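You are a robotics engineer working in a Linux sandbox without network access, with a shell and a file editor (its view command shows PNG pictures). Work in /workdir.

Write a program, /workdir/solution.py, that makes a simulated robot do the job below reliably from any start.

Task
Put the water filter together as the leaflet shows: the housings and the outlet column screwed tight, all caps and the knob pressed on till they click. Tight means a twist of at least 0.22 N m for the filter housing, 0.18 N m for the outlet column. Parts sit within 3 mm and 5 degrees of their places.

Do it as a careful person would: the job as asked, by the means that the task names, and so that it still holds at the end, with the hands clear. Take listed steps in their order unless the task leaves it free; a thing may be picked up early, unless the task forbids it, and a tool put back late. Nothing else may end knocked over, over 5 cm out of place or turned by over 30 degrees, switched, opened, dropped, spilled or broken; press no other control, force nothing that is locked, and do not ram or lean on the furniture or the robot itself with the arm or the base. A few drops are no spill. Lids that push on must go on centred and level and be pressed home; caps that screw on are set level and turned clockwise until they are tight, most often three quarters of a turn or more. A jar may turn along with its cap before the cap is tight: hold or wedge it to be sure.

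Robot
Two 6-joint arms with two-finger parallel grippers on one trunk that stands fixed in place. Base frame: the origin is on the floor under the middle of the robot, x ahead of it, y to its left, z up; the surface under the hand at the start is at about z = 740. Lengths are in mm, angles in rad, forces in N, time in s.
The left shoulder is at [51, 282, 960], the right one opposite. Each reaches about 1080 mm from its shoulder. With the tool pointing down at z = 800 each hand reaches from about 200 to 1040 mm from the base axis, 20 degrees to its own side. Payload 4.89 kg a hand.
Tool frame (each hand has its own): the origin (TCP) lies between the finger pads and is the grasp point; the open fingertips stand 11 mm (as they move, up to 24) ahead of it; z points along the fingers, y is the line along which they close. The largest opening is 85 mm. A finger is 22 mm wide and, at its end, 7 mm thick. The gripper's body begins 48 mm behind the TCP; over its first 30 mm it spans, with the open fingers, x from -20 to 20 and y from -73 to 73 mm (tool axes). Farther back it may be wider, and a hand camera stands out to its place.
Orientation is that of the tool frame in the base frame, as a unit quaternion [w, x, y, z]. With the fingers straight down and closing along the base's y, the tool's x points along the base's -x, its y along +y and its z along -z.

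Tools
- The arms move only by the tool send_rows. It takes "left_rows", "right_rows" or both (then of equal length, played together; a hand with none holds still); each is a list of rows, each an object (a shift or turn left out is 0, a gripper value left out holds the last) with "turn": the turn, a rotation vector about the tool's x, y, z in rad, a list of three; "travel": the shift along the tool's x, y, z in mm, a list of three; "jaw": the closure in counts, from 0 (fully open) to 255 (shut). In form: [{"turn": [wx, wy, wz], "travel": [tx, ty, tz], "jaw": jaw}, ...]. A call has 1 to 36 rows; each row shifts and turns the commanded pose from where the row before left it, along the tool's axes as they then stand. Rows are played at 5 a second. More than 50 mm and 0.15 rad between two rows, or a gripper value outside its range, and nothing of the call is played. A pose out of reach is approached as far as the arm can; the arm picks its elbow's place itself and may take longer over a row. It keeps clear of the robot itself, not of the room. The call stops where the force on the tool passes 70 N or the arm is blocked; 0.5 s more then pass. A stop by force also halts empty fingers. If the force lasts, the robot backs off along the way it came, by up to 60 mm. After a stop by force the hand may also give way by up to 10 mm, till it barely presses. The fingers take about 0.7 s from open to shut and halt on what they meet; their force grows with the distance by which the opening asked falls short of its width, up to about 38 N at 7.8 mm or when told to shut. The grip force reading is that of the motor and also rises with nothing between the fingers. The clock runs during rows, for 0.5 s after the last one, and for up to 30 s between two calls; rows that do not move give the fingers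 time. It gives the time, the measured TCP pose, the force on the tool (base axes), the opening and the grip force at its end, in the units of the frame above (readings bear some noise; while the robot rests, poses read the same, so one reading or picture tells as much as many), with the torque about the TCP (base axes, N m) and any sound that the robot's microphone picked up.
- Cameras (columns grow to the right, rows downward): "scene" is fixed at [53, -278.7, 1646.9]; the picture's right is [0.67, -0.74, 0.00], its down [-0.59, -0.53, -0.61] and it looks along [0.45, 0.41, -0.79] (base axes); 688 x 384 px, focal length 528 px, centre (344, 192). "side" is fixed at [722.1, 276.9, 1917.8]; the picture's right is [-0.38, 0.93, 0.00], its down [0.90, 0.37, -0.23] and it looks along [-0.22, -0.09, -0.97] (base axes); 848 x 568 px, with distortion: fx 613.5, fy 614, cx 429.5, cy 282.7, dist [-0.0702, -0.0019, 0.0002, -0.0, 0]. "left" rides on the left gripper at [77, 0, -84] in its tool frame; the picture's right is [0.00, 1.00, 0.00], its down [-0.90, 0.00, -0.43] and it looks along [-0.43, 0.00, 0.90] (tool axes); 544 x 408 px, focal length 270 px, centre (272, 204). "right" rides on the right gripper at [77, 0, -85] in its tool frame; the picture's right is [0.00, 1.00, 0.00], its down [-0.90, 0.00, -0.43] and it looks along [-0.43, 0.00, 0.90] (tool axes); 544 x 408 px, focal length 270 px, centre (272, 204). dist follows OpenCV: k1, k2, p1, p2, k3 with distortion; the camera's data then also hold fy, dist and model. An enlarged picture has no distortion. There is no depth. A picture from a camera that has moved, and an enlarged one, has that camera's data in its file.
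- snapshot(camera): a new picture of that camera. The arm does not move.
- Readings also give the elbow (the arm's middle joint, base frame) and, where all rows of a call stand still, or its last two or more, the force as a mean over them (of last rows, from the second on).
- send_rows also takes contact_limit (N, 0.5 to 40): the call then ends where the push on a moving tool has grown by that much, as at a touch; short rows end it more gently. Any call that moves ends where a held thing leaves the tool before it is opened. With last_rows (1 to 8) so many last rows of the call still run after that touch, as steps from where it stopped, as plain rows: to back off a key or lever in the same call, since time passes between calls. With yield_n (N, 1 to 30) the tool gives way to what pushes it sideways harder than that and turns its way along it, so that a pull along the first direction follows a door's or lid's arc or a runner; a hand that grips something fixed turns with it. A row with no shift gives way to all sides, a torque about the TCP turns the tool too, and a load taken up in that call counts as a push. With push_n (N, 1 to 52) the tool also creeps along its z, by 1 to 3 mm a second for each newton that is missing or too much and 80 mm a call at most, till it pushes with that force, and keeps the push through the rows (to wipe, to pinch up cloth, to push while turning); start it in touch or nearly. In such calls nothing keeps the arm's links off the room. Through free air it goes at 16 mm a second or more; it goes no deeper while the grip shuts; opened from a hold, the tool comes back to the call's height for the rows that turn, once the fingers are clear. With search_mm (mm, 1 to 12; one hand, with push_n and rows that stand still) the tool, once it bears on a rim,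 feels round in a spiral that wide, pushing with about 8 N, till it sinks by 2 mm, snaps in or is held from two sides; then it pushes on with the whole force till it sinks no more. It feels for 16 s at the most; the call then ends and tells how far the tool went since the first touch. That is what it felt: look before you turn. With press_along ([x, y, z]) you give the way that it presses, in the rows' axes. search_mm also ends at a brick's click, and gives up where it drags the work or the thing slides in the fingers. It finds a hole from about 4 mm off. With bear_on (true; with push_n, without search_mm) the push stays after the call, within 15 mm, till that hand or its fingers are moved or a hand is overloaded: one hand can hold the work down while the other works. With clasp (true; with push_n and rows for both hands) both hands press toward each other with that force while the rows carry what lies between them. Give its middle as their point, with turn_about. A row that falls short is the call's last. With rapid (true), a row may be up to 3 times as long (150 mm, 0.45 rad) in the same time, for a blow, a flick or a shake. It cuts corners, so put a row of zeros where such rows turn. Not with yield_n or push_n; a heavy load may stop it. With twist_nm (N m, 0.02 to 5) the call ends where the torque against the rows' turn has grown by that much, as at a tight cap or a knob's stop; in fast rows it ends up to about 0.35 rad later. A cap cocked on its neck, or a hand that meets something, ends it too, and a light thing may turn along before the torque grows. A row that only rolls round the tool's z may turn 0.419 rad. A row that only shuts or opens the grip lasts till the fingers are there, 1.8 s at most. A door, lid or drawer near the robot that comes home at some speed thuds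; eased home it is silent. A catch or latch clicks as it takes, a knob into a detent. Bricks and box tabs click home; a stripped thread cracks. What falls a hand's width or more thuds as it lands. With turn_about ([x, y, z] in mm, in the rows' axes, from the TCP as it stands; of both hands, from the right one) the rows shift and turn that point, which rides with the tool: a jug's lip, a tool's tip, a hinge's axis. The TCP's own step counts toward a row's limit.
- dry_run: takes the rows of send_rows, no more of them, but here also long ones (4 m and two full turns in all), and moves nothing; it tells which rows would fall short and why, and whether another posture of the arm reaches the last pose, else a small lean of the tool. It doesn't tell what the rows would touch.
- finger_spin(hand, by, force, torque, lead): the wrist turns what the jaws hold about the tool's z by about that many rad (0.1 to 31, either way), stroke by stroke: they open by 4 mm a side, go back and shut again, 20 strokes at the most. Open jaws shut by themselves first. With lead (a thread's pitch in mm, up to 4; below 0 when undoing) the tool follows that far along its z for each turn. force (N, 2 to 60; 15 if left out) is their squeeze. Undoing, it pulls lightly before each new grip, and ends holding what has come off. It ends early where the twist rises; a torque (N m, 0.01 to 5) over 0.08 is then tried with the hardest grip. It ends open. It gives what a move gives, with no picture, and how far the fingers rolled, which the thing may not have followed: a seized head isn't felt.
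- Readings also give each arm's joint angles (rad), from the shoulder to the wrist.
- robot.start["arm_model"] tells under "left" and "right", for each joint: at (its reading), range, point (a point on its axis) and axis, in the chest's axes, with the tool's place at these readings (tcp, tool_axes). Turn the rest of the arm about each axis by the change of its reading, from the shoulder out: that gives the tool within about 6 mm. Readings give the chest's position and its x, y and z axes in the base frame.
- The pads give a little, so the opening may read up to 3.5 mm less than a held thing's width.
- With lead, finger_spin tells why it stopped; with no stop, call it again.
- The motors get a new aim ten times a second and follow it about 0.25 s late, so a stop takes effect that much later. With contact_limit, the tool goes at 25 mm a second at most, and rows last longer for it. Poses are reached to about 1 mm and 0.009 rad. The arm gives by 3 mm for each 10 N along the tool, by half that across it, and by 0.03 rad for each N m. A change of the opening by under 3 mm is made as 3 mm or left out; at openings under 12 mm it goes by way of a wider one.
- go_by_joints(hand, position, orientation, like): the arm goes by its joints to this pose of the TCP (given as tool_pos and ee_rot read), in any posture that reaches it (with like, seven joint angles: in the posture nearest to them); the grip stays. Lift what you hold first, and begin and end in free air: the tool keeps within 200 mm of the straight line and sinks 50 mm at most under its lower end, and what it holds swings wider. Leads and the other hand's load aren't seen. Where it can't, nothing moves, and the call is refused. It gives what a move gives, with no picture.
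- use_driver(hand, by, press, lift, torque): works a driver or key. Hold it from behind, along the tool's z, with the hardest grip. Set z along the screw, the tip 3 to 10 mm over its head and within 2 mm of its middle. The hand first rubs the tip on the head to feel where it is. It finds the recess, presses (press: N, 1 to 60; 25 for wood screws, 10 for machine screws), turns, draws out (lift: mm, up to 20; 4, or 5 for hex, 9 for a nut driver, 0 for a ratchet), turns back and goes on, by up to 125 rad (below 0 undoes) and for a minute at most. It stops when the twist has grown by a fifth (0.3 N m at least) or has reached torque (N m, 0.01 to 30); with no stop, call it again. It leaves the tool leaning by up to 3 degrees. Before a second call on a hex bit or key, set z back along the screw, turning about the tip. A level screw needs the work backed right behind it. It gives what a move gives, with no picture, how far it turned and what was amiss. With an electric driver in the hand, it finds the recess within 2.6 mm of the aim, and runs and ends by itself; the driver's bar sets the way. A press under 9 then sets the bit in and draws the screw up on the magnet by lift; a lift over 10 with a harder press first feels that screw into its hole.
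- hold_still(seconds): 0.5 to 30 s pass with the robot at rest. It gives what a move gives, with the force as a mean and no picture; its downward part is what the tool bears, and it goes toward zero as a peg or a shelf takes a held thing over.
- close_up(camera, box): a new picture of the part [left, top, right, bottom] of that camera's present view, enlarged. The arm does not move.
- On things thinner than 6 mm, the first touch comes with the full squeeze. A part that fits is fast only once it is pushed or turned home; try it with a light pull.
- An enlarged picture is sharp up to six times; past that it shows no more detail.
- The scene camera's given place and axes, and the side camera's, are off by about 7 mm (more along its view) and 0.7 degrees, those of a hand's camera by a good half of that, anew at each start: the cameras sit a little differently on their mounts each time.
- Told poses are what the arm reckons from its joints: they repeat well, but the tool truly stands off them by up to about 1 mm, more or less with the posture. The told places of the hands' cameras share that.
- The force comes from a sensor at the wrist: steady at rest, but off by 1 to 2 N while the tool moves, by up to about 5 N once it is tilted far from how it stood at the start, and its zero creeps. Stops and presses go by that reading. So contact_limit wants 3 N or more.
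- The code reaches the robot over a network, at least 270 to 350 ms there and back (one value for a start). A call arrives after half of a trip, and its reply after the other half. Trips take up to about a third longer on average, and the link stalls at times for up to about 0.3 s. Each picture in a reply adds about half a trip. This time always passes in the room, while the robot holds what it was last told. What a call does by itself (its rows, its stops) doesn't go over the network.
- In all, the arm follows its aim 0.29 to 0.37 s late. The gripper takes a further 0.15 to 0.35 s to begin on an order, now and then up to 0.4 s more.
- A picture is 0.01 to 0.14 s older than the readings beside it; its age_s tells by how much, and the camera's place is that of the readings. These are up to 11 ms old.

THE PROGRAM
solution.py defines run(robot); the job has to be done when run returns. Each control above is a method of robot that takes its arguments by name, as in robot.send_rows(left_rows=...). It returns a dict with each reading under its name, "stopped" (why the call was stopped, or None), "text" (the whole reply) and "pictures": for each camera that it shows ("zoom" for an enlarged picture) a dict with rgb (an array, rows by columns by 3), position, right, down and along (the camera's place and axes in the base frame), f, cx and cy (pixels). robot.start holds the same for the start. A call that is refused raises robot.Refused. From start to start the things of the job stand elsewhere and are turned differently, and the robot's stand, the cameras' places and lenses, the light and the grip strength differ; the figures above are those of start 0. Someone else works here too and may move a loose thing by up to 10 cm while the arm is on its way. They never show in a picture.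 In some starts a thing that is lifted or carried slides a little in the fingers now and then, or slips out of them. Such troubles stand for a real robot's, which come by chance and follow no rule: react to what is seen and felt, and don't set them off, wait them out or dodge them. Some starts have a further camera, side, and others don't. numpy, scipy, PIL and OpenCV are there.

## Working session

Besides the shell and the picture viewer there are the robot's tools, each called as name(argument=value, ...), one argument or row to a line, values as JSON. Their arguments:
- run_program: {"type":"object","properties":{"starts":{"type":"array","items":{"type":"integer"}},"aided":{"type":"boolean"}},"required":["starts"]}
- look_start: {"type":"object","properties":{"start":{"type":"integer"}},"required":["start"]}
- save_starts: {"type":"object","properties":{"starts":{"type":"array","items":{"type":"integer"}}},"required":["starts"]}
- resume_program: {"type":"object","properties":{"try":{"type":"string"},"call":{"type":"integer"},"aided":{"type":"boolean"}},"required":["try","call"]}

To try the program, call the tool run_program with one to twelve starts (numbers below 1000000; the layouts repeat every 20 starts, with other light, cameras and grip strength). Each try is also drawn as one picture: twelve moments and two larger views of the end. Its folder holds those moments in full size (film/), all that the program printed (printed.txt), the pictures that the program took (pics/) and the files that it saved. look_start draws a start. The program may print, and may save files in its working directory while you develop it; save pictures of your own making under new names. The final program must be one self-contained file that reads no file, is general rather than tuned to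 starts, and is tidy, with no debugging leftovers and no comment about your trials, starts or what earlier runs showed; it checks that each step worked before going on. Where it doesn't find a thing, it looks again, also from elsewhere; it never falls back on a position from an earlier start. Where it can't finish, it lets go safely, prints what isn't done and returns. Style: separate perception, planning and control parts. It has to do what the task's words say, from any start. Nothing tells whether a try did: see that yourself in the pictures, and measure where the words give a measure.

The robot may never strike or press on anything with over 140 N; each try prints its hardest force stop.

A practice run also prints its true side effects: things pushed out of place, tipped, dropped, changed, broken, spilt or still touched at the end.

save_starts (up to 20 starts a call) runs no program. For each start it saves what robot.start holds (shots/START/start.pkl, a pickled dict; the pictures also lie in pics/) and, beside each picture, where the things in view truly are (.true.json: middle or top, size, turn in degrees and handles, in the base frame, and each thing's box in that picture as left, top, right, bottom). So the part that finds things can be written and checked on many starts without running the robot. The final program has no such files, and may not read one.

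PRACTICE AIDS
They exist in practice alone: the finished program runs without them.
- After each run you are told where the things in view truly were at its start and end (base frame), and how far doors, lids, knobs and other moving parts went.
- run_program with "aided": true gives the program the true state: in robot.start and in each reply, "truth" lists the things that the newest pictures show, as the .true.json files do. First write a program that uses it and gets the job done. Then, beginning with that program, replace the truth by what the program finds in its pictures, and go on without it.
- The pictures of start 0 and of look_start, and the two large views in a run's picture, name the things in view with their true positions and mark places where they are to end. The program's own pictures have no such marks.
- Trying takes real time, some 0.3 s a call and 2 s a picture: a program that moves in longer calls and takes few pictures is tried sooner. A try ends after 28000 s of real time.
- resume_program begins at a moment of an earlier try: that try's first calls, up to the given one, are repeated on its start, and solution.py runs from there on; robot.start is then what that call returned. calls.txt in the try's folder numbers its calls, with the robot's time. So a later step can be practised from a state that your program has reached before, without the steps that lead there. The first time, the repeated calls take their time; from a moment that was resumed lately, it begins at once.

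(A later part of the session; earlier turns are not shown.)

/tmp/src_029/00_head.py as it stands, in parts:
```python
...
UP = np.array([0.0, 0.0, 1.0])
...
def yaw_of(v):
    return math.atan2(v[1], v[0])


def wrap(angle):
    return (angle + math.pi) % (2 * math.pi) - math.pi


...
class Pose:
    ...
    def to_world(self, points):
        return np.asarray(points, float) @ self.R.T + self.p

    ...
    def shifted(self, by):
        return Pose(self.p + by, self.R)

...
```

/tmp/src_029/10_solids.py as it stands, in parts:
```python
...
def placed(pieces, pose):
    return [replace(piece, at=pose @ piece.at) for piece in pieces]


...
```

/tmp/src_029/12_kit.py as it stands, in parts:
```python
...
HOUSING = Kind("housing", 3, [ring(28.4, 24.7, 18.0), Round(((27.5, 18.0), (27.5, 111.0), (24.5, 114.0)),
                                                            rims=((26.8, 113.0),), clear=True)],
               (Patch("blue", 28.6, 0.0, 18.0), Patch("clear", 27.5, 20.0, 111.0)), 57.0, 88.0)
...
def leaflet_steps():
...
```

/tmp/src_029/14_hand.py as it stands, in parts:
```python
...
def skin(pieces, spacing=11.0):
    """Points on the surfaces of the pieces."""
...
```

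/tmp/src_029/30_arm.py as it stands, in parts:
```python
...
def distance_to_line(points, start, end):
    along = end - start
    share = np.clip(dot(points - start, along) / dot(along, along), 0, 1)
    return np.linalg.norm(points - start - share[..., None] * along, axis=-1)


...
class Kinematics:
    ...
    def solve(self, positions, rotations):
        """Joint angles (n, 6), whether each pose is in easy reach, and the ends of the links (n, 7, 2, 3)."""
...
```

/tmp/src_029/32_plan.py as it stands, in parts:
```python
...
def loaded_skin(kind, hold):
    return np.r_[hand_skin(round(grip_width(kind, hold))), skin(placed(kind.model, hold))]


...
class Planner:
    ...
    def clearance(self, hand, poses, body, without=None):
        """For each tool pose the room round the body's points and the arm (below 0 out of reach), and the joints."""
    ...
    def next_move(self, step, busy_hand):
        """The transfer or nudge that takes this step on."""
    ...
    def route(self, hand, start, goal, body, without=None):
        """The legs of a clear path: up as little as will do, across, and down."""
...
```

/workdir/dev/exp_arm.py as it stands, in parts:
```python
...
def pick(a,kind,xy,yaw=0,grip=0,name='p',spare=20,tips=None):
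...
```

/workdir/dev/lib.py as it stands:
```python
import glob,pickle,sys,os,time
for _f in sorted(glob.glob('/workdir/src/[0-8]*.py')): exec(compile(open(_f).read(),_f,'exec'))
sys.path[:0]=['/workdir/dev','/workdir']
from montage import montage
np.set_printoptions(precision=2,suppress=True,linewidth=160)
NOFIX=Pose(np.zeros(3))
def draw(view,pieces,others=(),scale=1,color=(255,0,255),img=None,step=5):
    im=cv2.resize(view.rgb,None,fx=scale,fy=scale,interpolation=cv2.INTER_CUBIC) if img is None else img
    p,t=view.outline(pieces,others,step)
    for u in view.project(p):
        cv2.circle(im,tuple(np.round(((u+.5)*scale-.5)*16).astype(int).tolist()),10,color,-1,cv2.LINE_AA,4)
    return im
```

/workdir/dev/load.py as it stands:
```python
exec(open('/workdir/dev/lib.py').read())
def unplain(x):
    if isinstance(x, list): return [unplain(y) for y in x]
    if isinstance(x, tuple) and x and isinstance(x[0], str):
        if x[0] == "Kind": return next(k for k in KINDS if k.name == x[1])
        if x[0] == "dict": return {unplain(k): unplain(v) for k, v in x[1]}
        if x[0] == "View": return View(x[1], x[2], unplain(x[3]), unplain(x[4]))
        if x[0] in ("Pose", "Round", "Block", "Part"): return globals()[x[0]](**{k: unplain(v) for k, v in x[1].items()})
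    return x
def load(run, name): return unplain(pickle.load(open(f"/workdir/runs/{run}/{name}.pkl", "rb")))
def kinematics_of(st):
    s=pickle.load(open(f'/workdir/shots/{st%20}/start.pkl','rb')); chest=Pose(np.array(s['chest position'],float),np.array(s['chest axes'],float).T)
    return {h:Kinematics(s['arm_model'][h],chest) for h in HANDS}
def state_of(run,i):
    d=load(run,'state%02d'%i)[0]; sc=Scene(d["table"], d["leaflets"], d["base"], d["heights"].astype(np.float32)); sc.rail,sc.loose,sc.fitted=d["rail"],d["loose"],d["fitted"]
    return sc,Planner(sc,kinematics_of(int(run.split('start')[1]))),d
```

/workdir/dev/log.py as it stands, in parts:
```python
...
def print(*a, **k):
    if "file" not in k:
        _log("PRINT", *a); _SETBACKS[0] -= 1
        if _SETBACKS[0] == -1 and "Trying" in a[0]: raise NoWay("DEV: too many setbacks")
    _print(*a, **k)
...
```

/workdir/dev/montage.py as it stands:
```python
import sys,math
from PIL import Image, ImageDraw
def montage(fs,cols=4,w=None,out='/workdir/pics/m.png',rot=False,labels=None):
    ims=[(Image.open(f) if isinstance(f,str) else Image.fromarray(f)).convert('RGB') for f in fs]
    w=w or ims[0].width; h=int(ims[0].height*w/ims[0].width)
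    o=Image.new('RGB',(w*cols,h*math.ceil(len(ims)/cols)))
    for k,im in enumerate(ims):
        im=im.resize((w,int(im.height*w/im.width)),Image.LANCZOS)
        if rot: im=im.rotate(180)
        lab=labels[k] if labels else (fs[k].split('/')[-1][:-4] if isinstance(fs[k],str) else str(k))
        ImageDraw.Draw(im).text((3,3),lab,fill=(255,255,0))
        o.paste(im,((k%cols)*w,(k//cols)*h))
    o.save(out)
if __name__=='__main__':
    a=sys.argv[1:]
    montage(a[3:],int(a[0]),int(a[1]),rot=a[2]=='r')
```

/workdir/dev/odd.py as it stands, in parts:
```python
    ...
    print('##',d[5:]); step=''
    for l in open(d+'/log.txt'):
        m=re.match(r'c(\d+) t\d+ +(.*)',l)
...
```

```bash
cd /workdir && grep -B5 -A12 "fingers missed" runs/029_start31/log.txt | cut -c1-200; grep -B3 -A6 "is not where" runs/029_start3[1457]/log.txt | cut -c1-200 | sed 's|runs/029_start||; s|/log.txt||'; python3 dev/odd.py 029 | cut -c1-200 | grep -v start32 | head -50
```

```text
c87 t180    press -0.6 0.0 snap
c87 t180 ==== STEP 1 seal real 255 cpu 30 rss 442
c87 t180 seal -100.0 right  [305. 198. 781.] 60/0 20.4 -> [432. 116. 797.] 45/-0 cost 0.6 real 256
c89 t183    sight v006 [327.22 185.41 756.21] d [-0.11  0.9   0.34] dyaw 0.0 sup 0.90 scale 1.015
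c92 t190       send_rows {'contact_limit': 5.0} {'stopped': 'touch'} [304.0, 198.4, 779.5] F [-0.1, -0.1, 0.6] open 19.9
c96 t196 PRINT Trying again: the fingers missed the seal.
c103 t206    guesses seal [327, 189, 757]/0:0.75 [186, 17, 743]/94:0.34 [185, 109, 751]/90:0.19 [338, 270, 777]/68:0.15
c109 t225    inspect v007 3 [327, 189, 759]/0:0.85 rest [327, 189, 758]/0:0.85
c109 t225 seal -100.0 left  [320. 214. 781.] 15/0 20.4 -> [457. 123. 797.] -15/0 cost 0.6 real 317
c111 t232    sight v010 [326.77 188.8  756.12] d [ 0.   -0.2   0.12] dyaw 0.0 sup 0.94 scale 1.005
c114 t238       send_rows {'contact_limit': 5.0} {'stopped': 'touch'} [319.2, 215.4, 780.2] F [1.1, 0.1, 1.1] open 19.9
c118 t243    take True 6.5 31.6
c120 t245    held  v011 d [-0.96  1.55 -0.15] turn [ 0.54 -0.19 -1.76] sup 0.91 scale 1.005
c121 t245    guide v012 d [ 0.28 -0.71 -0.07] alone [0. 0. 0.] sup 0.71 scale 0.998
c126 t254       send_rows {'contact_limit': 7.0} {'stopped': 'touch'} [456.0, 120.6, 813.2] F [0.5, 0.9, 0.8] open 6.5
c126 t254    insert True foot 47.9 rest 47.5
c130 t259    seated v013 d [-0.18  0.32 -0.11] turn [-0.4  -0.21 -0.  ] sup 0.80 scale 1.001
c130 t259 ==== STEP 2 seal real 378 cpu 39 rss 442
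31-c454 t1084       send_rows {'contact_limit': 5.0} {'stopped': 'touch'} [296.2, 366.2, 774.2] F [1.7, 1.9, 0.1] open 56.8
31-c456 t1087 housing 72.0 left STAGE [294. 357. 772.] -90/45 77.0 -> [295. 391. 836.] 90/-45 cost 1.2 real 2111
31-c458 t1096    sight v070 [274.14 452.64 768.96] d [-19.76  -0.18   0.06] dyaw 6.8 sup 0.29 scale 1.003
31:c458 t1096 PRINT Trying again: the housing is not where it was.
31-c464 t1104    guesses housing [275, 396, 769]/90:0.65
31-c470 t1123    inspect v071 3 [275, 397, 770]/90:0.61 rest [275, 397, 768]/89:0.61
31-c470 t1123 housing 72.0 left STAGE [275. 358. 772.] -90/45 77.0 -> [295. 391. 836.] 90/-45 cost 1.2 real 2158
31-c472 t1131    sight v074 [274.07 453.04 768.44] d [-0.33 -0.67  0.04] dyaw 0.9 sup 0.59 scale 1.002
31-c476 t1139    take True 56.8 31.8
31-c479 t1150    held  v075 d [ 1.42  0.24 -0.54] turn [-0.44  0.51  0.  ] sup 0.72 scale 1.004
--
34-c353 t773    held  v055 d [-0.08  0.33  0.04] turn [-0.01 -0.09  0.  ] sup 0.03 scale 1.001
34-c357 t782 housing -14.0 left  [295. 395. 848.] 30/-0 77.0 -> [436. 122. 885.] -15/0 cost 1.1 real 1458
34-c359 t787    sight v056 [297.88 383.59 740.83] d [  3.07 -11.69   0.  ] dyaw -0.0 sup 0.07 scale 1.000
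34:c359 t787 PRINT Trying again: the housing is not where it was.
34-c365 t794    guesses housing [295, 410, 770]/91:0.53
34-c371 t812    inspect v057 3 [295, 411, 769]/90:0.49 rest [295, 411, 768]/89:0.49
34-c371 t812 housing -14.0 left STAGE [296. 372. 772.] -90/45 77.0 -> [295. 391. 836.] 90/-45 cost 1.2 real 1501
34-c373 t818    sight v060 [294.83 467.41 768.44] d [-0.16 -0.25  0.04] dyaw -0.0 sup 0.54 scale 1.002
34-c377 t828    take True 56.6 28.8
34-c380 t838    held  v061 d [ 1.59  0.44 -0.81] turn [-0.13  0.52 -0.  ] sup 0.61 scale 1.007
--
35-c189 t313 ==== STEP 7 sediment cartridge real 494 cpu 28 rss 428
35-c189 t313 sediment cartridge -100.0 left  [425. 402. 809.] 15/-0 60.0 -> [519. 264. 857.] 0/0 cost 0.0 real 494
35-c191 t317    sight v028 [426.08 414.24 740.29] d [ 1.04 12.43  0.02] dyaw 0.0 sup 0.05 scale 1.001
35:c191 t317 PRINT Trying again: the sediment cartridge is not where it was.
35-c197 t325    guesses sediment cartridge [409, 314, 776]/0:0.77 [552, 309, 755]/92:0.44 [552, 197, 761]/128:0.38 [490, 309, 750]/94:0.34
35-c203 t349    inspect v029 3 [410, 313, 776]/0:0.63 rest [410, 313, 776]/0:0.63
35-c203 t349 sediment cartridge -100.0 left  [410. 313. 808.] 0/0 60.0 -> [519. 264. 857.] 0/0 cost 0.0 real 550
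35-c205 t354    sight v032 [409.67 313.63 740.04] d [0.04 0.13 0.04] dyaw -0.0 sup 0.70 scale 1.002
35-c209 t363    take True 39.6 40.8
35-c211 t365    held  v033 d [-0.38  0.27 -0.02] turn [ 0.07 -0.34 -0.  ] sup 0.57 scale 1.000
--
37-c48 t77 ==== STEP 0 inlet cap real 125 cpu 16 rss 429
37-c48 t77 inlet cap -160.0 left  [214. -38. 768.] -30/-0 40.0 -> [456. 326. 800.] 45/-0 cost 0.1 real 126
37-c50 t93    sight v001 [200.7  -40.96 740.28] d [-13.68  -2.75  -0.  ] dyaw -0.0 sup 0.05 scale 1.000
37:c50 t93 PRINT Trying again: the inlet cap is not where it was.
37-c57 t104    guesses inlet cap [232, -90, 752]/4:0.78 [334, -296, 876]/143:0.09 [231, -73, 800]/4:0.07 [333, -272, 871]/136:0.06
37-c64 t127    inspect v002 3 [232, -90, 750]/0:0.88 rest [232, -90, 749]/0:0.88
37-c64 t127 inlet cap -160.0 left  [232. -90. 768.] -60/0 40.0 -> [456. 326. 800.] 45/-0 cost 0.1 real 181
37-c66 t134    sight v005 [232.02 -90.03 740.11] d [ 0.02 -0.29  0.11] dyaw 0.0 sup 0.72 scale 1.004
37-c71 t144    take True 20.0 34.7
37-c73 t148    held  v006 d [ 0.81 -0.32 -0.1 ] turn [0.05 0.15 0.  ] sup 0.73 scale 1.009
--
37-c440 t1040 ==== STEP 15 housing real 1994 cpu 67 rss 429
37-c440 t1040 housing 72.0 left STAGE [525. 591. 773.] 18/-35 77.0 -> [510. 465. 834.] 0/55 cost 0.5 real 1994
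37-c442 t1047    sight v071 [614.27 619.89 768.78] d [-0.1   0.47  0.41] dyaw 0.1 sup 0.30 scale 1.008
37:c442 t1047 PRINT Trying again: the housing is not where it was.
37-c448 t1056    guesses housing [565, 607, 760]/100:0.42
37-c454 t1071    inspect v072 3 [560, 602, 769]/91:0.37 rest [560, 602, 768]/89:0.37
37-c471 t1103    guesses housing [564, 605, 766]/103:0.37 [487, -345, 751]/74:0.06 [455, -616, 792]/51:0.04
37-c478 t1133    inspect v075 3 [560, 602, 769]/90:0.37 rest [560, 602, 768]/89:0.37
37-c478 t1133 housing 72.0 left STAGE [525. 591. 773.] 18/-35 77.0 -> [510. 465. 834.] 0/55 cost 0.5 real 2115
37-c480 t1141    sight v078 [615.01 620.28 768.73] d [0.81 0.53 0.33] dyaw -0.3 sup 0.31 scale 1.007
## 029_start30
  s0 c56 held  v002 d [ 2.42 -1.65 -0.94] turn [-0.05 -0.5  -0.  ] sup 0.86 scale 1.001
  s1 c79 held  v005 d [ 3.47 -0.21  1.02] turn [-0.73  1.22  5.51] sup 0.63 scale 0.995
  s13 c321 held  v050 d [ 3.22 -0.67  0.75] turn [ 0.88 -0.57 -0.  ] sup 0.57 scale 1.000
  s14 c356 PRINT Trying again: the housing has slipped out.
  s14 c386 inspect v055 3 [369, 509, 797]/0:0.29 rest [369, 509, 797]/0:0.29
  s15 c430 held  v064 d [ 2.24 -1.12 -1.88] turn [0.45 2.14 0.  ] sup 0.55 scale 0.991
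## 029_start31
  s0 c81 search_mm  it sank and bears again, or is held from two sides; the commanded possince the first touch': '[-1.1, -0.3, -10.1]'
  s1 c96 PRINT Trying again: the fingers missed the seal.
  s1 c109 inspect v007 3 [327, 189, 759]/0:0.85 rest [327, 189, 758]/0:0.85
  s2 c160 press -0.6 14.0 
  s11 c328 guide v052 d [ 0.64 -0.44  0.3 ] alone [-0.02  0.01  0.3 ] sup 0.41 scale 1.009
  s15 c451 held  v069 d [0.59 0.32 3.25] turn [-0.6   1.42 -0.  ] sup 0.59 scale 1.001
  s15 c458 sight v070 [274.14 452.64 768.96] d [-19.76  -0.18   0.06] dyaw 6.8 sup 0.29 scale 1.003
  s15 c458 PRINT Trying again: the housing is not where it was.
  s15 c470 inspect v071 3 [275, 397, 770]/90:0.61 rest [275, 397, 768]/89:0.61
  s0 c48 PRINT Trying again: the left arm did not get there: the way is barred.
  s0 c50 take False 39.9 0.0
  s1 c81 held  v006 d [ 1.54 -0.42 -0.05] turn [ 1.09 -2.66  5.12] sup 0.81 scale 0.999
  s1 c100 press -4.3 14.0 
  s1 c112 inspect v009 3 [608, 380, 786]/16:0.67 rest [608, 380, 786]/16:0.67
  s1 c147 press 5.9 14.0 
  s1 c160 press 5.9 14.0 
  s1 c169 press 5.5 14.0 
  s1 c201 press 10.5 14.0 
  s1 c212 press 10.7 14.0 
  s1 c220 press 10.9 14.0 
  s1 c222 PRINT Stopped: no grasp reaches the seal. Not fitted: seal, seal, seal, riser pipe, riser pipe, riser pipe, sediment car
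## 029_start33
  s5 c170 search_mm since the first touch': '[2.4, 0.9, -1.0]'} [
  s19 c535 search_mm it sank and bears again, or is held from two sides; the commanded posesince the first touch': '[0.6, -0.4, 0.2]'} [
## 029_start34
  s14 c352 send_rows {} {'the left upper arm leant on something, up to 19 N': ''} [295.2, 391.1, 882.3] F [-1.9, 0.0, -2.7] open 56.6
  s14 c353 held  v055 d [-0.08  0.33  0.04] turn [-0.01 -0.09  0.  ] sup 0.03 scale 1.001
  s14 c359 sight v056 [297.88 383.59 740.83] d [  3.07 -11.69   0.  ] dyaw -0.0 sup 0.07 scale 1.000
  s14 c359 PRINT Trying again: the housing is not where it was.
  s14 c371 inspect v057 3 [295, 411, 769]/90:0.49 rest [295, 411, 768]/89:0.49
  s14 c392 send_rows {} {'stopped': 'stopped in row 6 (left hand): the held thing left the tool; the commanded pose is now the measured one', 'heard': 'thud'} [368.8, 373.0, 951.2] F [0.3, 0.2, -0.4] 
  s14 c392 PRINT Trying again: the housing has slipped out.
  s14 c424 held  v064 d [-0.5   0.2  -0.26] turn [-0.01  0.39  0.  ] sup 0.35 scale 1.001
  s14 c459 inspect v065 3 [295, 395, 796]/0:0.16 rest [295, 395, 797]/0:0.16
  s15 c527 inspect v073 3 [292, 395, 796]/5:0.10 rest [292, 395, 796]/5:0.10
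  s15 c550 send_rows {} {'left hand out of reach, approached as far as the arm can': "row 32 (row 32: the arm would meet the robot's body; short by 3.0 mm and 0.14 rad)"} [271.9, 433.6, 992.3] F [0.7,
  s15 c550 inspect v076 2 [293, 392, 796]/3:0.13 rest [293, 392, 796]/3:0.13
  s15 c550 PRINT Trying again: the housing is not to be seen.
  s15 c580 inspect v078 3 [294, 394, 796]/0:0.20 rest [294, 394, 797]/0:0.20
  s15 c580 PRINT Trying again: the housing is not to be seen.
  s15 c592 inspect v081 3 [295, 372, 780]/133:0.01 rest [295, 372, 780]/133:0.01
  s15 c616 inspect v084 3 [290, 370, 760]/64:0.05 rest [290, 370, 760]/64:0.05
```

```bash
cd /workdir && grep -E "^c3(4[4-9]|5[0-9]) " runs/029_start34/log.txt | cut -c1-200; grep -E "^c3(4[6-9]|5[0-8]) " runs/029_start34/all.txt | cut -c1-300; echo; grep -E "^c(8[8-9]|9[0-6]) " runs/029_start31/all.txt | cut -c1-220; grep calibrated runs/029_start31/log.txt; grep -c "leant" runs/02[5-9]*/log.txt | grep -v ":0"; cat src/30_arm.py
```

```text
c344 t746       send_rows {'contact_limit': 5.0} {'stopped': 'touch'} [436.1, 207.5, 915.7] F [0.0, 0.0, 0.3] open 0.0
c345 t748    press 0.6 0.0 
c345 t748 ==== STEP 14 housing real 1402 cpu 43 rss 430
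c345 t748 housing -14.0 left STAGE [252. 446. 773.] 45/35 77.0 -> [295. 390. 834.] 90/-55 cost 1.6 real 1405
c347 t756    sight v054 [186.72 380.41 768.94] d [ 1.02 -0.02  0.17] dyaw 0.6 sup 0.51 scale 1.008
c351 t764    take True 56.6 28.2
c352 t773       send_rows {} {'the left upper arm leant on something, up to 19 N': ''} [295.2, 391.1, 882.3] F [-1.9, 0.0, -2.7] open 56.6
c353 t773    held  v055 d [-0.08  0.33  0.04] turn [-0.01 -0.09  0.  ] sup 0.03 scale 1.001
c357 t782 housing -14.0 left  [295. 395. 848.] 30/-0 77.0 -> [436. 122. 885.] -15/0 cost 1.1 real 1458
c359 t787    sight v056 [297.88 383.59 740.83] d [  3.07 -11.69   0.  ] dyaw -0.0 sup 0.07 scale 1.000
c359 t787 PRINT Trying again: the housing is not where it was.
c346 t755.6 real 1414 send_rows left 8 {} aim [252.38 446.47 821.39] at [251.9, 445.5, 821.6] F [0.9, 0.0, 0.5] T [0.02, 0.08, -0.09] open 76.8 0.0 {}
c348 t757.4 real 1417 send_rows left 1 {} aim [252.75 447.1  821.57] at [251.7, 447.3, 821.5] F [0.7, -0.7, 0.5] T [0.09, 0.03, -0.1] open 76.8 0.1 {}
c349 t760.4 real 1421 send_rows left 10 {'contact_limit': 10.0} aim [252.75 447.1  773.57] at [251.6, 447.1, 773.6] F [0.9, -0.2, 0.9] T [0.05, 0.08, -0.08] open 76.8 0.0 {}
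c350 t762.6 real 1425 send_rows left 1 {} aim [252.75 447.1  773.57] at [251.6, 447.2, 773.8] F [1.0, -0.1, 1.0] T [0.05, 0.09, -0.08] open 56.6 28.8 {}
c351 t764.2 real 1427 send_rows left 3 {} aim [252.75 447.1  821.57] at [252.6, 447.4, 821.8] F [0.8, -0.3, -0.2] T [0.08, 0.04, -0.09] open 56.6 28.2 {}
c352 t773.4 real 1443 send_rows left 35 {} aim [295.   390.37 881.84] at [295.2, 391.1, 882.3] F [-1.9, 0.0, -2.7] T [0.14, -0.12, -0.07] open 56.6 28.2 {'the left upper arm leant on something, up to 19 N': ''}
c354 t776.8 real 1449 send_rows left 8 {'contact_limit': 8.0} aim [295.   390.37 843.84] at [294.5, 390.7, 844.1] F [-2.1, -0.1, -2.9] T [0.19, -0.14, -0.07] open 56.6 27.5 {}
c355 t779.0 real 1453 send_rows left 6 {'contact_limit': 5.0} aim [295.   390.37 828.84] at [295.1, 390.6, 829.7] F [-1.8, -0.2, -3.0] T [0.22, -0.11, -0.07] open 56.6 28.2 {}
c356 t780.7 real 1456 send_rows left 1 {} aim [295.   390.37 828.84] at [295.1, 390.5, 829.8] F [-1.8, -0.1, -2.2] T [0.24, -0.11, -0.08] open 73.7 0.0 {}
c357 t782.4 real 1458 send_rows left 4 {} aim [295.   390.37 896.84] at [294.4, 390.6, 898.0] F [-1.7, 0.1, -2.6] T [0.26, -0.12, -0.09] open 73.7 0.1 {}
c358 t786.9 real 1463 send_rows left 15 {} aim [294.82 394.75 896.5 ] at [294.6, 394.5, 897.7] F [0.3, 0.0, -0.4] T [0.01, 0.07, 0.02] open 77.5 0.0 {}

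c88 t183.2 real 258 send_rows right 5 {} aim [304.64 197.61 829.15] at [303.5, 197.0, 829.6] F [0.1, 0.2, -0.7] T [-0.03, 0.01, -0.01] open 19.9 0.0 {}
c90 t185.0 real 261 send_rows right 1 {} aim [304.53 198.51 829.5 ] at [304.1, 198.3, 829.7] F [-0.3, -0.3, -0.1] T [0.0, -0.04, -0.02] open 19.9 0.0 {}
c91 t187.9 real 264 send_rows right 10 {'contact_limit': 10.0} aim [304.53 198.51 781.5 ] at [304.1, 198.6, 782.1] F [0.0, 0.0, 0.3] T [-0.01, -0.02, -0.01] open 19.9 0.2 {}
c92 t189.8 real 267 send_rows right 3 {'contact_limit': 5.0} aim [304.53 198.51 776.39] at [304.0, 198.4, 779.5] F [-0.1, -0.1, 0.6] T [0.0, -0.04, 0.01] open 19.9 0.0 {'stopped': 'touch'}
c93 t190.9 real 269 send_rows right 1 {} aim [304.37 198.47 780.27] at [304.2, 198.4, 780.5] F [-0.3, -0.4, -0.1] T [0.04, -0.06, 0.01] open 19.9 0.0 {}
c94 t192.5 real 271 send_rows right 1 {} aim [304.37 198.47 780.27] at [304.2, 198.4, 780.5] F [-0.2, -0.3, -0.1] T [0.03, -0.04, 0.0] open 0.0 26.1 {}
c95 t194.0 real 273 send_rows right 1 {} aim [304.37 198.47 780.27] at [304.2, 198.4, 780.5] F [-0.2, -0.3, 0.0] T [0.04, -0.04, 0.0] open 19.9 0.0 {}
c96 t195.5 real 275 send_rows right 3 {} aim [304.37 198.47 828.27] at [303.9, 198.1, 828.4] F [-0.5, 0.1, -0.5] T [-0.04, -0.06, -0.02] open 19.9 0.0 {}
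c32 t50 calibrated [6, 3, 1, 1, 1, 1] [2.58 3.35 2.24] [ 0.3  -0.14 -0.15] [449.45 197.12 740.  ] 90.54
c48 t77 calibrated [6, 3, 1, 1, 1, 1] [-2.25 -2.51  1.16] [ 0.1  -0.02 -0.05] [449.41 196.69 740.  ] 90.65
runs/025_start14/log.txt:1
runs/027_start4/log.txt:1
runs/029_start34/log.txt:1


# ======================================================================================
# Planning: the arm's postures, grasps and paths
# ======================================================================================

LINK_RADII = np.array([42.0, 42.0, 44.0, 44.0, 62.0, 64.0, 60.0])


def distance_to_line(points, start, end):
    along = end - start
    share = np.clip(dot(points - start, along) / dot(along, along), 0, 1)
    return np.linalg.norm(points - start - share[..., None] * along, axis=-1)


def angle_about(a, b, axis):
    return np.arctan2(dot(np.cross(a, b), axis), dot(a, b) - dot(a, axis) * dot(b, axis))


class Kinematics:
    """Closed-form joint angles and link places of one arm, in the posture that it starts in."""

    def __init__(self, model, chest):
        used = [i for i, (low, high) in enumerate(model["range"]) if high > low]
        self.at = np.array(model["at"])[used]
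        self.range = np.array(model["range"])[used]
        self.points = chest.to_world(np.array(model["point"])[used])
        self.axes = unit(np.array(model["axis"])[used] @ chest.R.T)
        self.tool = Pose(chest.to_world(model["tcp"]), chest.R @ np.array(model["tool_axes"]).T)
        root, shoulder, elbow, wrist, second, last = self.points
        normal = self.axes[1]
        centre = last + self.axes[5] * ((second - last) @ self.axes[5])
        self.setback = (self.tool.p - centre) @ self.tool.axis
        self.sideways = [(p - root) @ normal for p in (shoulder, elbow, wrist, centre)]
        self.wrist_length = (wrist - centre) @ self.axes[4]
        self.limbs = [v - normal * (v @ normal) for v in (elbow - shoulder, wrist - elbow)]
        self.flip = np.sign(np.cross(normal, self.axes[5]) @ self.axes[4])
        self.spin_sign = np.sign(self.axes[5] @ self.tool.axis)

    def solve(self, positions, rotations):
        """Joint angles (n, 6), whether each pose is in easy reach, and the ends of the links (n, 7, 2, 3)."""
        root, normal0 = self.points[0], self.axes[1]
        tool_x, tool_z = rotations[:, :, 0], rotations[:, :, 2]
        centre = positions - self.setback * tool_z
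        offset = centre - root
        away = np.hypot(offset[:, 0], offset[:, 1])
        bearing = np.arctan2(offset[:, 1], offset[:, 0]) - np.arcsin(np.clip(self.sideways[3] / away, -1, 1))
        ahead = np.stack([np.cos(bearing), np.sin(bearing), 0 * bearing], 1)
        normal = np.cross(UP, ahead)
        last_axis = self.spin_sign * tool_z
        crossed = np.cross(normal, last_axis)
        wrist_axis = self.flip * unit(crossed + 1e-9)
        wrist = centre + self.wrist_length * wrist_axis + (self.sideways[2] - self.sideways[3]) * normal
        upper, fore = (np.linalg.norm(limb) for limb in self.limbs)
        out, rise = dot(wrist - root, ahead), (wrist - root)[:, 2]
        span = np.hypot(out, rise)
        slope = np.arctan2(rise, out) + np.arccos(np.clip((upper**2 + span**2 - fore**2) / (2 * upper * span), -1, 1))
        upper_limb = upper * (np.cos(slope)[:, None] * ahead + np.sin(slope)[:, None] * UP)
        fore_limb = out[:, None] * ahead + rise[:, None] * UP - upper_limb
        pitches = [angle_about(UP, new, normal) - angle_about(UP, old, normal0) for new, old in
                   ((upper_limb, self.limbs[0]), (fore_limb, self.limbs[1]), (wrist_axis, self.axes[4]))]
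        changes = np.stack([
            angle_about(normal0, normal, self.axes[0]), pitches[0], pitches[1] - pitches[0],
            (pitches[2] - pitches[1]) * np.sign(self.axes[3] @ normal0),
            angle_about(normal, last_axis, wrist_axis) - angle_about(normal0, self.axes[5], self.axes[4]),
            angle_about(wrist_axis, tool_x, last_axis) - angle_about(self.axes[4], self.tool.R[:, 0], self.axes[5])], 1)
        middle = self.range.mean(1)
        joints = middle + wrap(self.at + changes - middle)
        easy = ((joints > self.range[:, 0] + 0.08) & (joints < self.range[:, 1] - 0.08)).all(1)
        easy &= (span < 0.985 * (upper + fore)) & (away > 190) & (np.linalg.norm(crossed, axis=1) > 0.4)
        elbow = root + upper_limb + self.sideways[1] * normal
        inward = np.sign(self.sideways[3]) * normal
        shoulder = root + self.sideways[0] * normal
        links = ((positions - 150 * tool_z, centre - 25 * tool_z),
                 (centre, centre + 1.45 * self.wrist_length * wrist_axis),
                 (centre + self.wrist_length * wrist_axis, wrist - 32 * inward),
                 (wrist, elbow),
                 (elbow - 30 * inward, elbow + 160 * inward),
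                 (shoulder - 140 * inward, shoulder + 20 * inward),
                 (shoulder, shoulder + upper_limb))
        return joints, easy, np.moveaxis(np.array(links), 2, 0)

    def solids(self, pose, margin):
        """The arm and its hand at a tool pose, thickened by the margin."""
        links = self.solve(pose.p[None], pose.R[None])[2][0]
        rods = [rod(a - radius * unit(b - a), b + radius * unit(b - a), radius + margin)
                for (a, b), radius in zip(links, LINK_RADII)]
        return rods + [rod(pose.to_world(UP * 25), pose.to_world(-UP * 150), 95 + margin)]
```

```bash
cd /workdir && python3 dev/montage.py 3 520 n runs/029_start34/v054*.jpg runs/029_start34/v055*.jpg runs/029_start34/v056*.jpg runs/029_start31/v006*.jpg runs/029_start31/v010*.jpg runs/029_start34/v061*.jpg
```

```text
(no output)
```

View /workdir/pics/m.png

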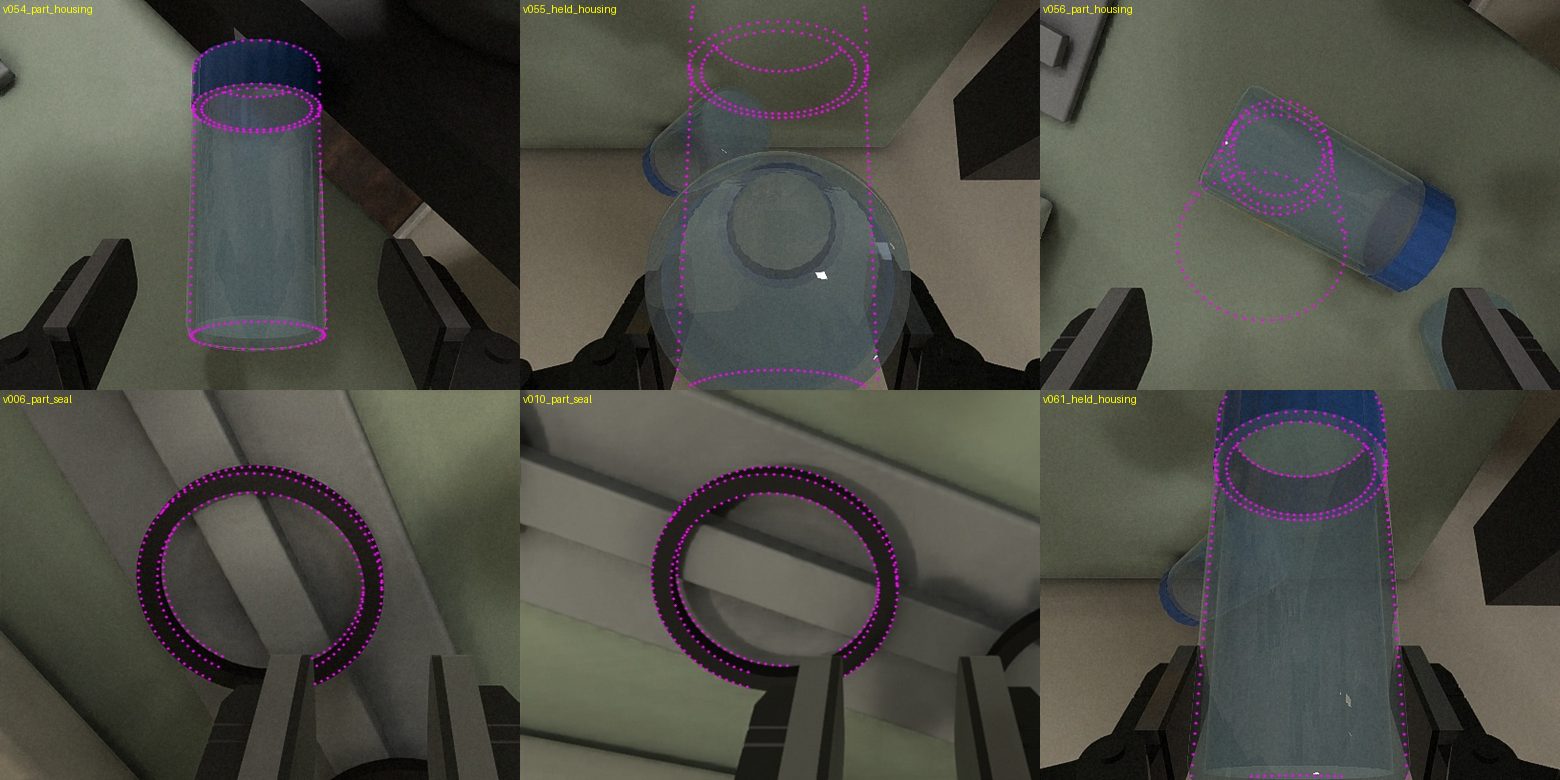

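```bash
cd /workdir && cat > /tmp/r.py <<'EOF'
exec(open('/workdir/dev/load.py').read())
sc,P,d=state_of('029_start34',14); step=leaflet_steps()[14]
T=P.next_move(step,'left'); print(T.pick.p,T.place.p); sc.loose.remove(T.part)
body=loaded_skin(HOUSING,T.hold); legs=P.route('left',T.pick.shifted(UP*48),T.place.shifted(UP*48),body)
print([len(l) for l in legs]); K=P.kinematics['left']; print(K.points.round(),K.sideways)
for p in [q for l in legs for q in l]:
    j,e,L=K.solve(p.p[None],p.R[None]); pts=p.to_world(body); load=p.to_world(skin(placed(HOUSING.model,T.hold)))
    dd=[distance_to_line(load,L[0,k,0],L[0,k,1]) for k in (5,6,3)]; dh=distance_to_line(pts,L[0,6,0],L[0,6,1])
    print(p.p.round(),'%4.0f/%3.0f'%(math.degrees(wrap(yaw_of(p.R[:,1])-math.pi/2)),math.degrees(math.asin(p.R[2,0]))),'room %.0f'%P.clearance('left',[p],body)[0][0],'load-shoulder %.0f upper %.0f fore %.0f'%tuple(x.min() for x in dd),'hand-upper %.0f'%dh.min(),'at',load[dd[0].argmin()].round(),'base %.0f'%np.hypot(load[:,0]-60,load[:,1]-420).min(),j[0].round(2))
EOF
python3 /tmp/r.py; grep -h "leant" runs/025_start14/log.txt runs/027_start4/log.txt | cut -c1-250
```

```text
[252.38 446.47 773.39] [295.   390.37 833.84]
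[7, 17, 9]
[[  60.  420.  960.]
 [  42.  283.  960.]
 [ 168.  399. 1371.]
 [ 550.  348. 1304.]
 [ 534.  223. 1304.]
 [ 633.  210. 1204.]] [np.float64(-137.97912860808637), np.float64(-7.001532511559989), np.float64(-7.029931426600212), np.float64(-134.06913448407778)]
[252. 446. 861.]   45/ 35 room 10 load-shoulder 93 upper 94 fore 262 hand-upper 94 at [186. 380. 884.] base 108 [-0.84 -0.21  2.5   1.68  1.61 -0.05]
[252. 446. 900.]   45/ 35 room -14 load-shoulder 65 upper 66 fore 262 hand-upper 66 at [186. 380. 924.] base 108 [-0.84 -0.3   2.44  1.53  1.61 -0.05]
[252. 446. 939.]   45/ 35 room -26 load-shoulder 53 upper 53 fore 262 hand-upper 53 at [199. 367. 956.] base 108 [-0.84 -0.36  2.36  1.38  1.61 -0.05]
[252. 446. 979.]   45/ 35 room -26 load-shoulder 53 upper 53 fore 262 hand-upper 53 at [203. 363. 960.] base 108 [-0.84 -0.41  2.28  1.26  1.61 -0.05]
[ 252.  446. 1018.]   45/ 35 room -11 load-shoulder 60 upper 60 fore 262 hand-upper 60 at [186. 380. 985.] base 108 [-0.84 -0.44  2.19  1.14  1.61 -0.05]
[ 252.  446. 1057.]   45/ 35 room 6 load-shoulder 84 upper 77 fore 261 hand-upper 77 at [ 186.  380. 1024.] base 108 [-0.84 -0.45  2.1   1.03  1.61 -0.05]
[ 252.  446. 1096.]   45/ 35 room 10 load-shoulder 117 upper 95 fore 252 hand-upper 95 at [ 186.  380. 1063.] base 108 [-0.84 -0.45  2.    0.93  1.61 -0.05]
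[ 255.  443. 1096.]   47/ 30 room 22 load-shoulder 110 upper 96 fore 262 hand-upper 96 at [ 194.  377. 1055.] base 114 [-0.85 -0.52  2.02  0.98  1.58 -0.02]
[ 257.  440. 1096.]   50/ 25 room 21 load-shoulder 104 upper 96 fore 265 hand-upper 96 at [ 202.  374. 1047.] base 121 [-0.85 -0.59  2.04  1.03  1.56  0.02]
[ 260.  437. 1096.]   53/ 19 room 20 load-shoulder 101 upper 98 fore 266 hand-upper 98 at [ 211.  372. 1039.] base 129 [-0.85 -0.65  2.07  1.08  1.55  0.06]
[ 262.  433. 1096.]   55/ 14 room 21 load-shoulder 100 upper 100 fore 267 hand-upper 100 at [ 211.  376. 1033.] base 137 [-0.84 -0.71  2.09  1.14  1.54  0.12]
[ 265.  430. 1096.]   58/  9 room 23 load-shoulder 102 upper 103 fore 266 hand-upper 103 at [ 220.  376. 1027.] base 144 [-0.81 -0.77  2.12  1.2   1.54  0.2 ]
[ 267.  427. 1096.]   61/  3 room 25 load-shoulder 107 upper 107 fore 264 hand-upper 107 at [ 212.  378. 1031.] base 152 [-0.76 -0.82  2.15  1.27  1.55  0.3 ]
[ 270.  423. 1096.]   63/ -2 room 25 load-shoulder 115 upper 115 fore 261 hand-upper 115 at [ 214.  374. 1032.] base 160 [-0.69 -0.86  2.18  1.35  1.58  0.42]
[ 272.  420. 1096.]   66/ -7 room 25 load-shoulder 126 upper 126 fore 254 hand-upper 126 at [ 219.  368. 1033.] base 167 [-0.59 -0.88  2.21  1.43  1.64  0.56]
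[ 275.  417. 1096.]   69/-12 room 25 load-shoulder 142 upper 143 fore 245 hand-upper 143 at [ 226.  368. 1027.] base 174 [-0.46 -0.88  2.23  1.51  1.72  0.72]
[ 277.  413. 1096.]   71/-18 room 25 load-shoulder 160 upper 163 fore 233 hand-upper 163 at [ 233.  369. 1022.] base 180 [-0.32 -0.87  2.25  1.57  1.82  0.9 ]
[ 280.  410. 1096.]   74/-23 room 25 load-shoulder 177 upper 184 fore 220 hand-upper 184 at [ 239.  370. 1017.] base 186 [-0.18 -0.83  2.26  1.62  1.93  1.08]
[ 282.  407. 1096.]   77/-28 room 25 load-shoulder 190 upper 206 fore 207 hand-upper 206 at [ 246.  372. 1013.] base 192 [-0.05 -0.78  2.27  1.63  2.04  1.25]
[ 285.  404. 1096.]   79/-34 room 25 load-shoulder 200 upper 225 fore 195 hand-upper 225 at [ 251.  375. 1009.] base 196 [ 0.07 -0.72  2.26  1.62  2.15  1.43]
[ 287.  400. 1096.]   82/-39 room 25 load-shoulder 205 upper 242 fore 184 hand-upper 242 at [ 257.  388. 1004.] base 200 [ 0.16 -0.66  2.25  1.57  2.25  1.6 ]
[ 290.  397. 1096.]   85/-44 room 25 load-shoulder 208 upper 256 fore 177 hand-upper 251 at [ 261.  392. 1002.] base 203 [ 0.24 -0.59  2.23  1.5   2.33  1.78]
[ 292.  394. 1096.]   87/-49 room 25 load-shoulder 210 upper 267 fore 171 hand-upper 253 at [ 265.  396. 1002.] base 206 [ 0.3  -0.51  2.21  1.41  2.4   1.95]
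[ 295.  390. 1096.]   90/-55 room 25 load-shoulder 212 upper 276 fore 168 hand-upper 255 at [ 267.  400. 1003.] base 208 [ 0.35 -0.43  2.17  1.29  2.45  2.13]
[ 295.  390. 1060.]   90/-55 room 25 load-shoulder 208 upper 273 fore 168 hand-upper 241 at [267. 400. 966.] base 208 [ 0.35 -0.41  2.26  1.4   2.45  2.13]
[ 295.  390. 1023.]   90/-55 room 25 load-shoulder 208 upper 273 fore 168 hand-upper 229 at [267. 400. 947.] base 208 [ 0.35 -0.37  2.33  1.52  2.45  2.13]
[295. 390. 987.]   90/-55 room 25 load-shoulder 208 upper 273 fore 168 hand-upper 219 at [268. 398. 964.] base 208 [ 0.35 -0.32  2.41  1.64  2.45  2.13]
[295. 390. 950.]   90/-55 room 25 load-shoulder 208 upper 273 fore 168 hand-upper 213 at [268. 398. 959.] base 208 [ 0.35 -0.24  2.47  1.78  2.45  2.13]
[295. 390. 936.]   90/-55 room 25 load-shoulder 208 upper 273 fore 168 hand-upper 211 at [268. 398. 957.] base 208 [ 0.35 -0.21  2.49  1.84  2.45  2.13]
[295. 390. 923.]   90/-55 room 25 load-shoulder 209 upper 274 fore 168 hand-upper 211 at [268. 398. 943.] base 208 [ 0.35 -0.17  2.51  1.89  2.45  2.13]
[295. 390. 909.]   90/-55 room 25 load-shoulder 211 upper 275 fore 168 hand-upper 212 at [268. 398. 929.] base 208 [ 0.35 -0.13  2.53  1.95  2.45  2.13]
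[295. 390. 895.]   90/-55 room 25 load-shoulder 213 upper 277 fore 168 hand-upper 212 at [268. 398. 916.] base 208 [ 0.35 -0.09  2.55  2.01  2.45  2.13]
[295. 390. 882.]   90/-55 room 25 load-shoulder 216 upper 279 fore 168 hand-upper 214 at [268. 398. 902.] base 208 [ 0.35 -0.04  2.57  2.08  2.45  2.13]
c355 t774       send_rows {} {'the left upper arm leant on something, up to 17 N': ''} [294.3, 392.4, 882.6] F [0.3, 1.2, 0.0] open 56.6
c79 t155       send_rows {'contact_limit': 5.0} {'stopped': 'stopped in row 4 (left hand): the arm was blocked (forearm on something outside); the commanded pose is now the measured one', 'the left forearm leant on something, up to 75 N': '', 'hardes
```

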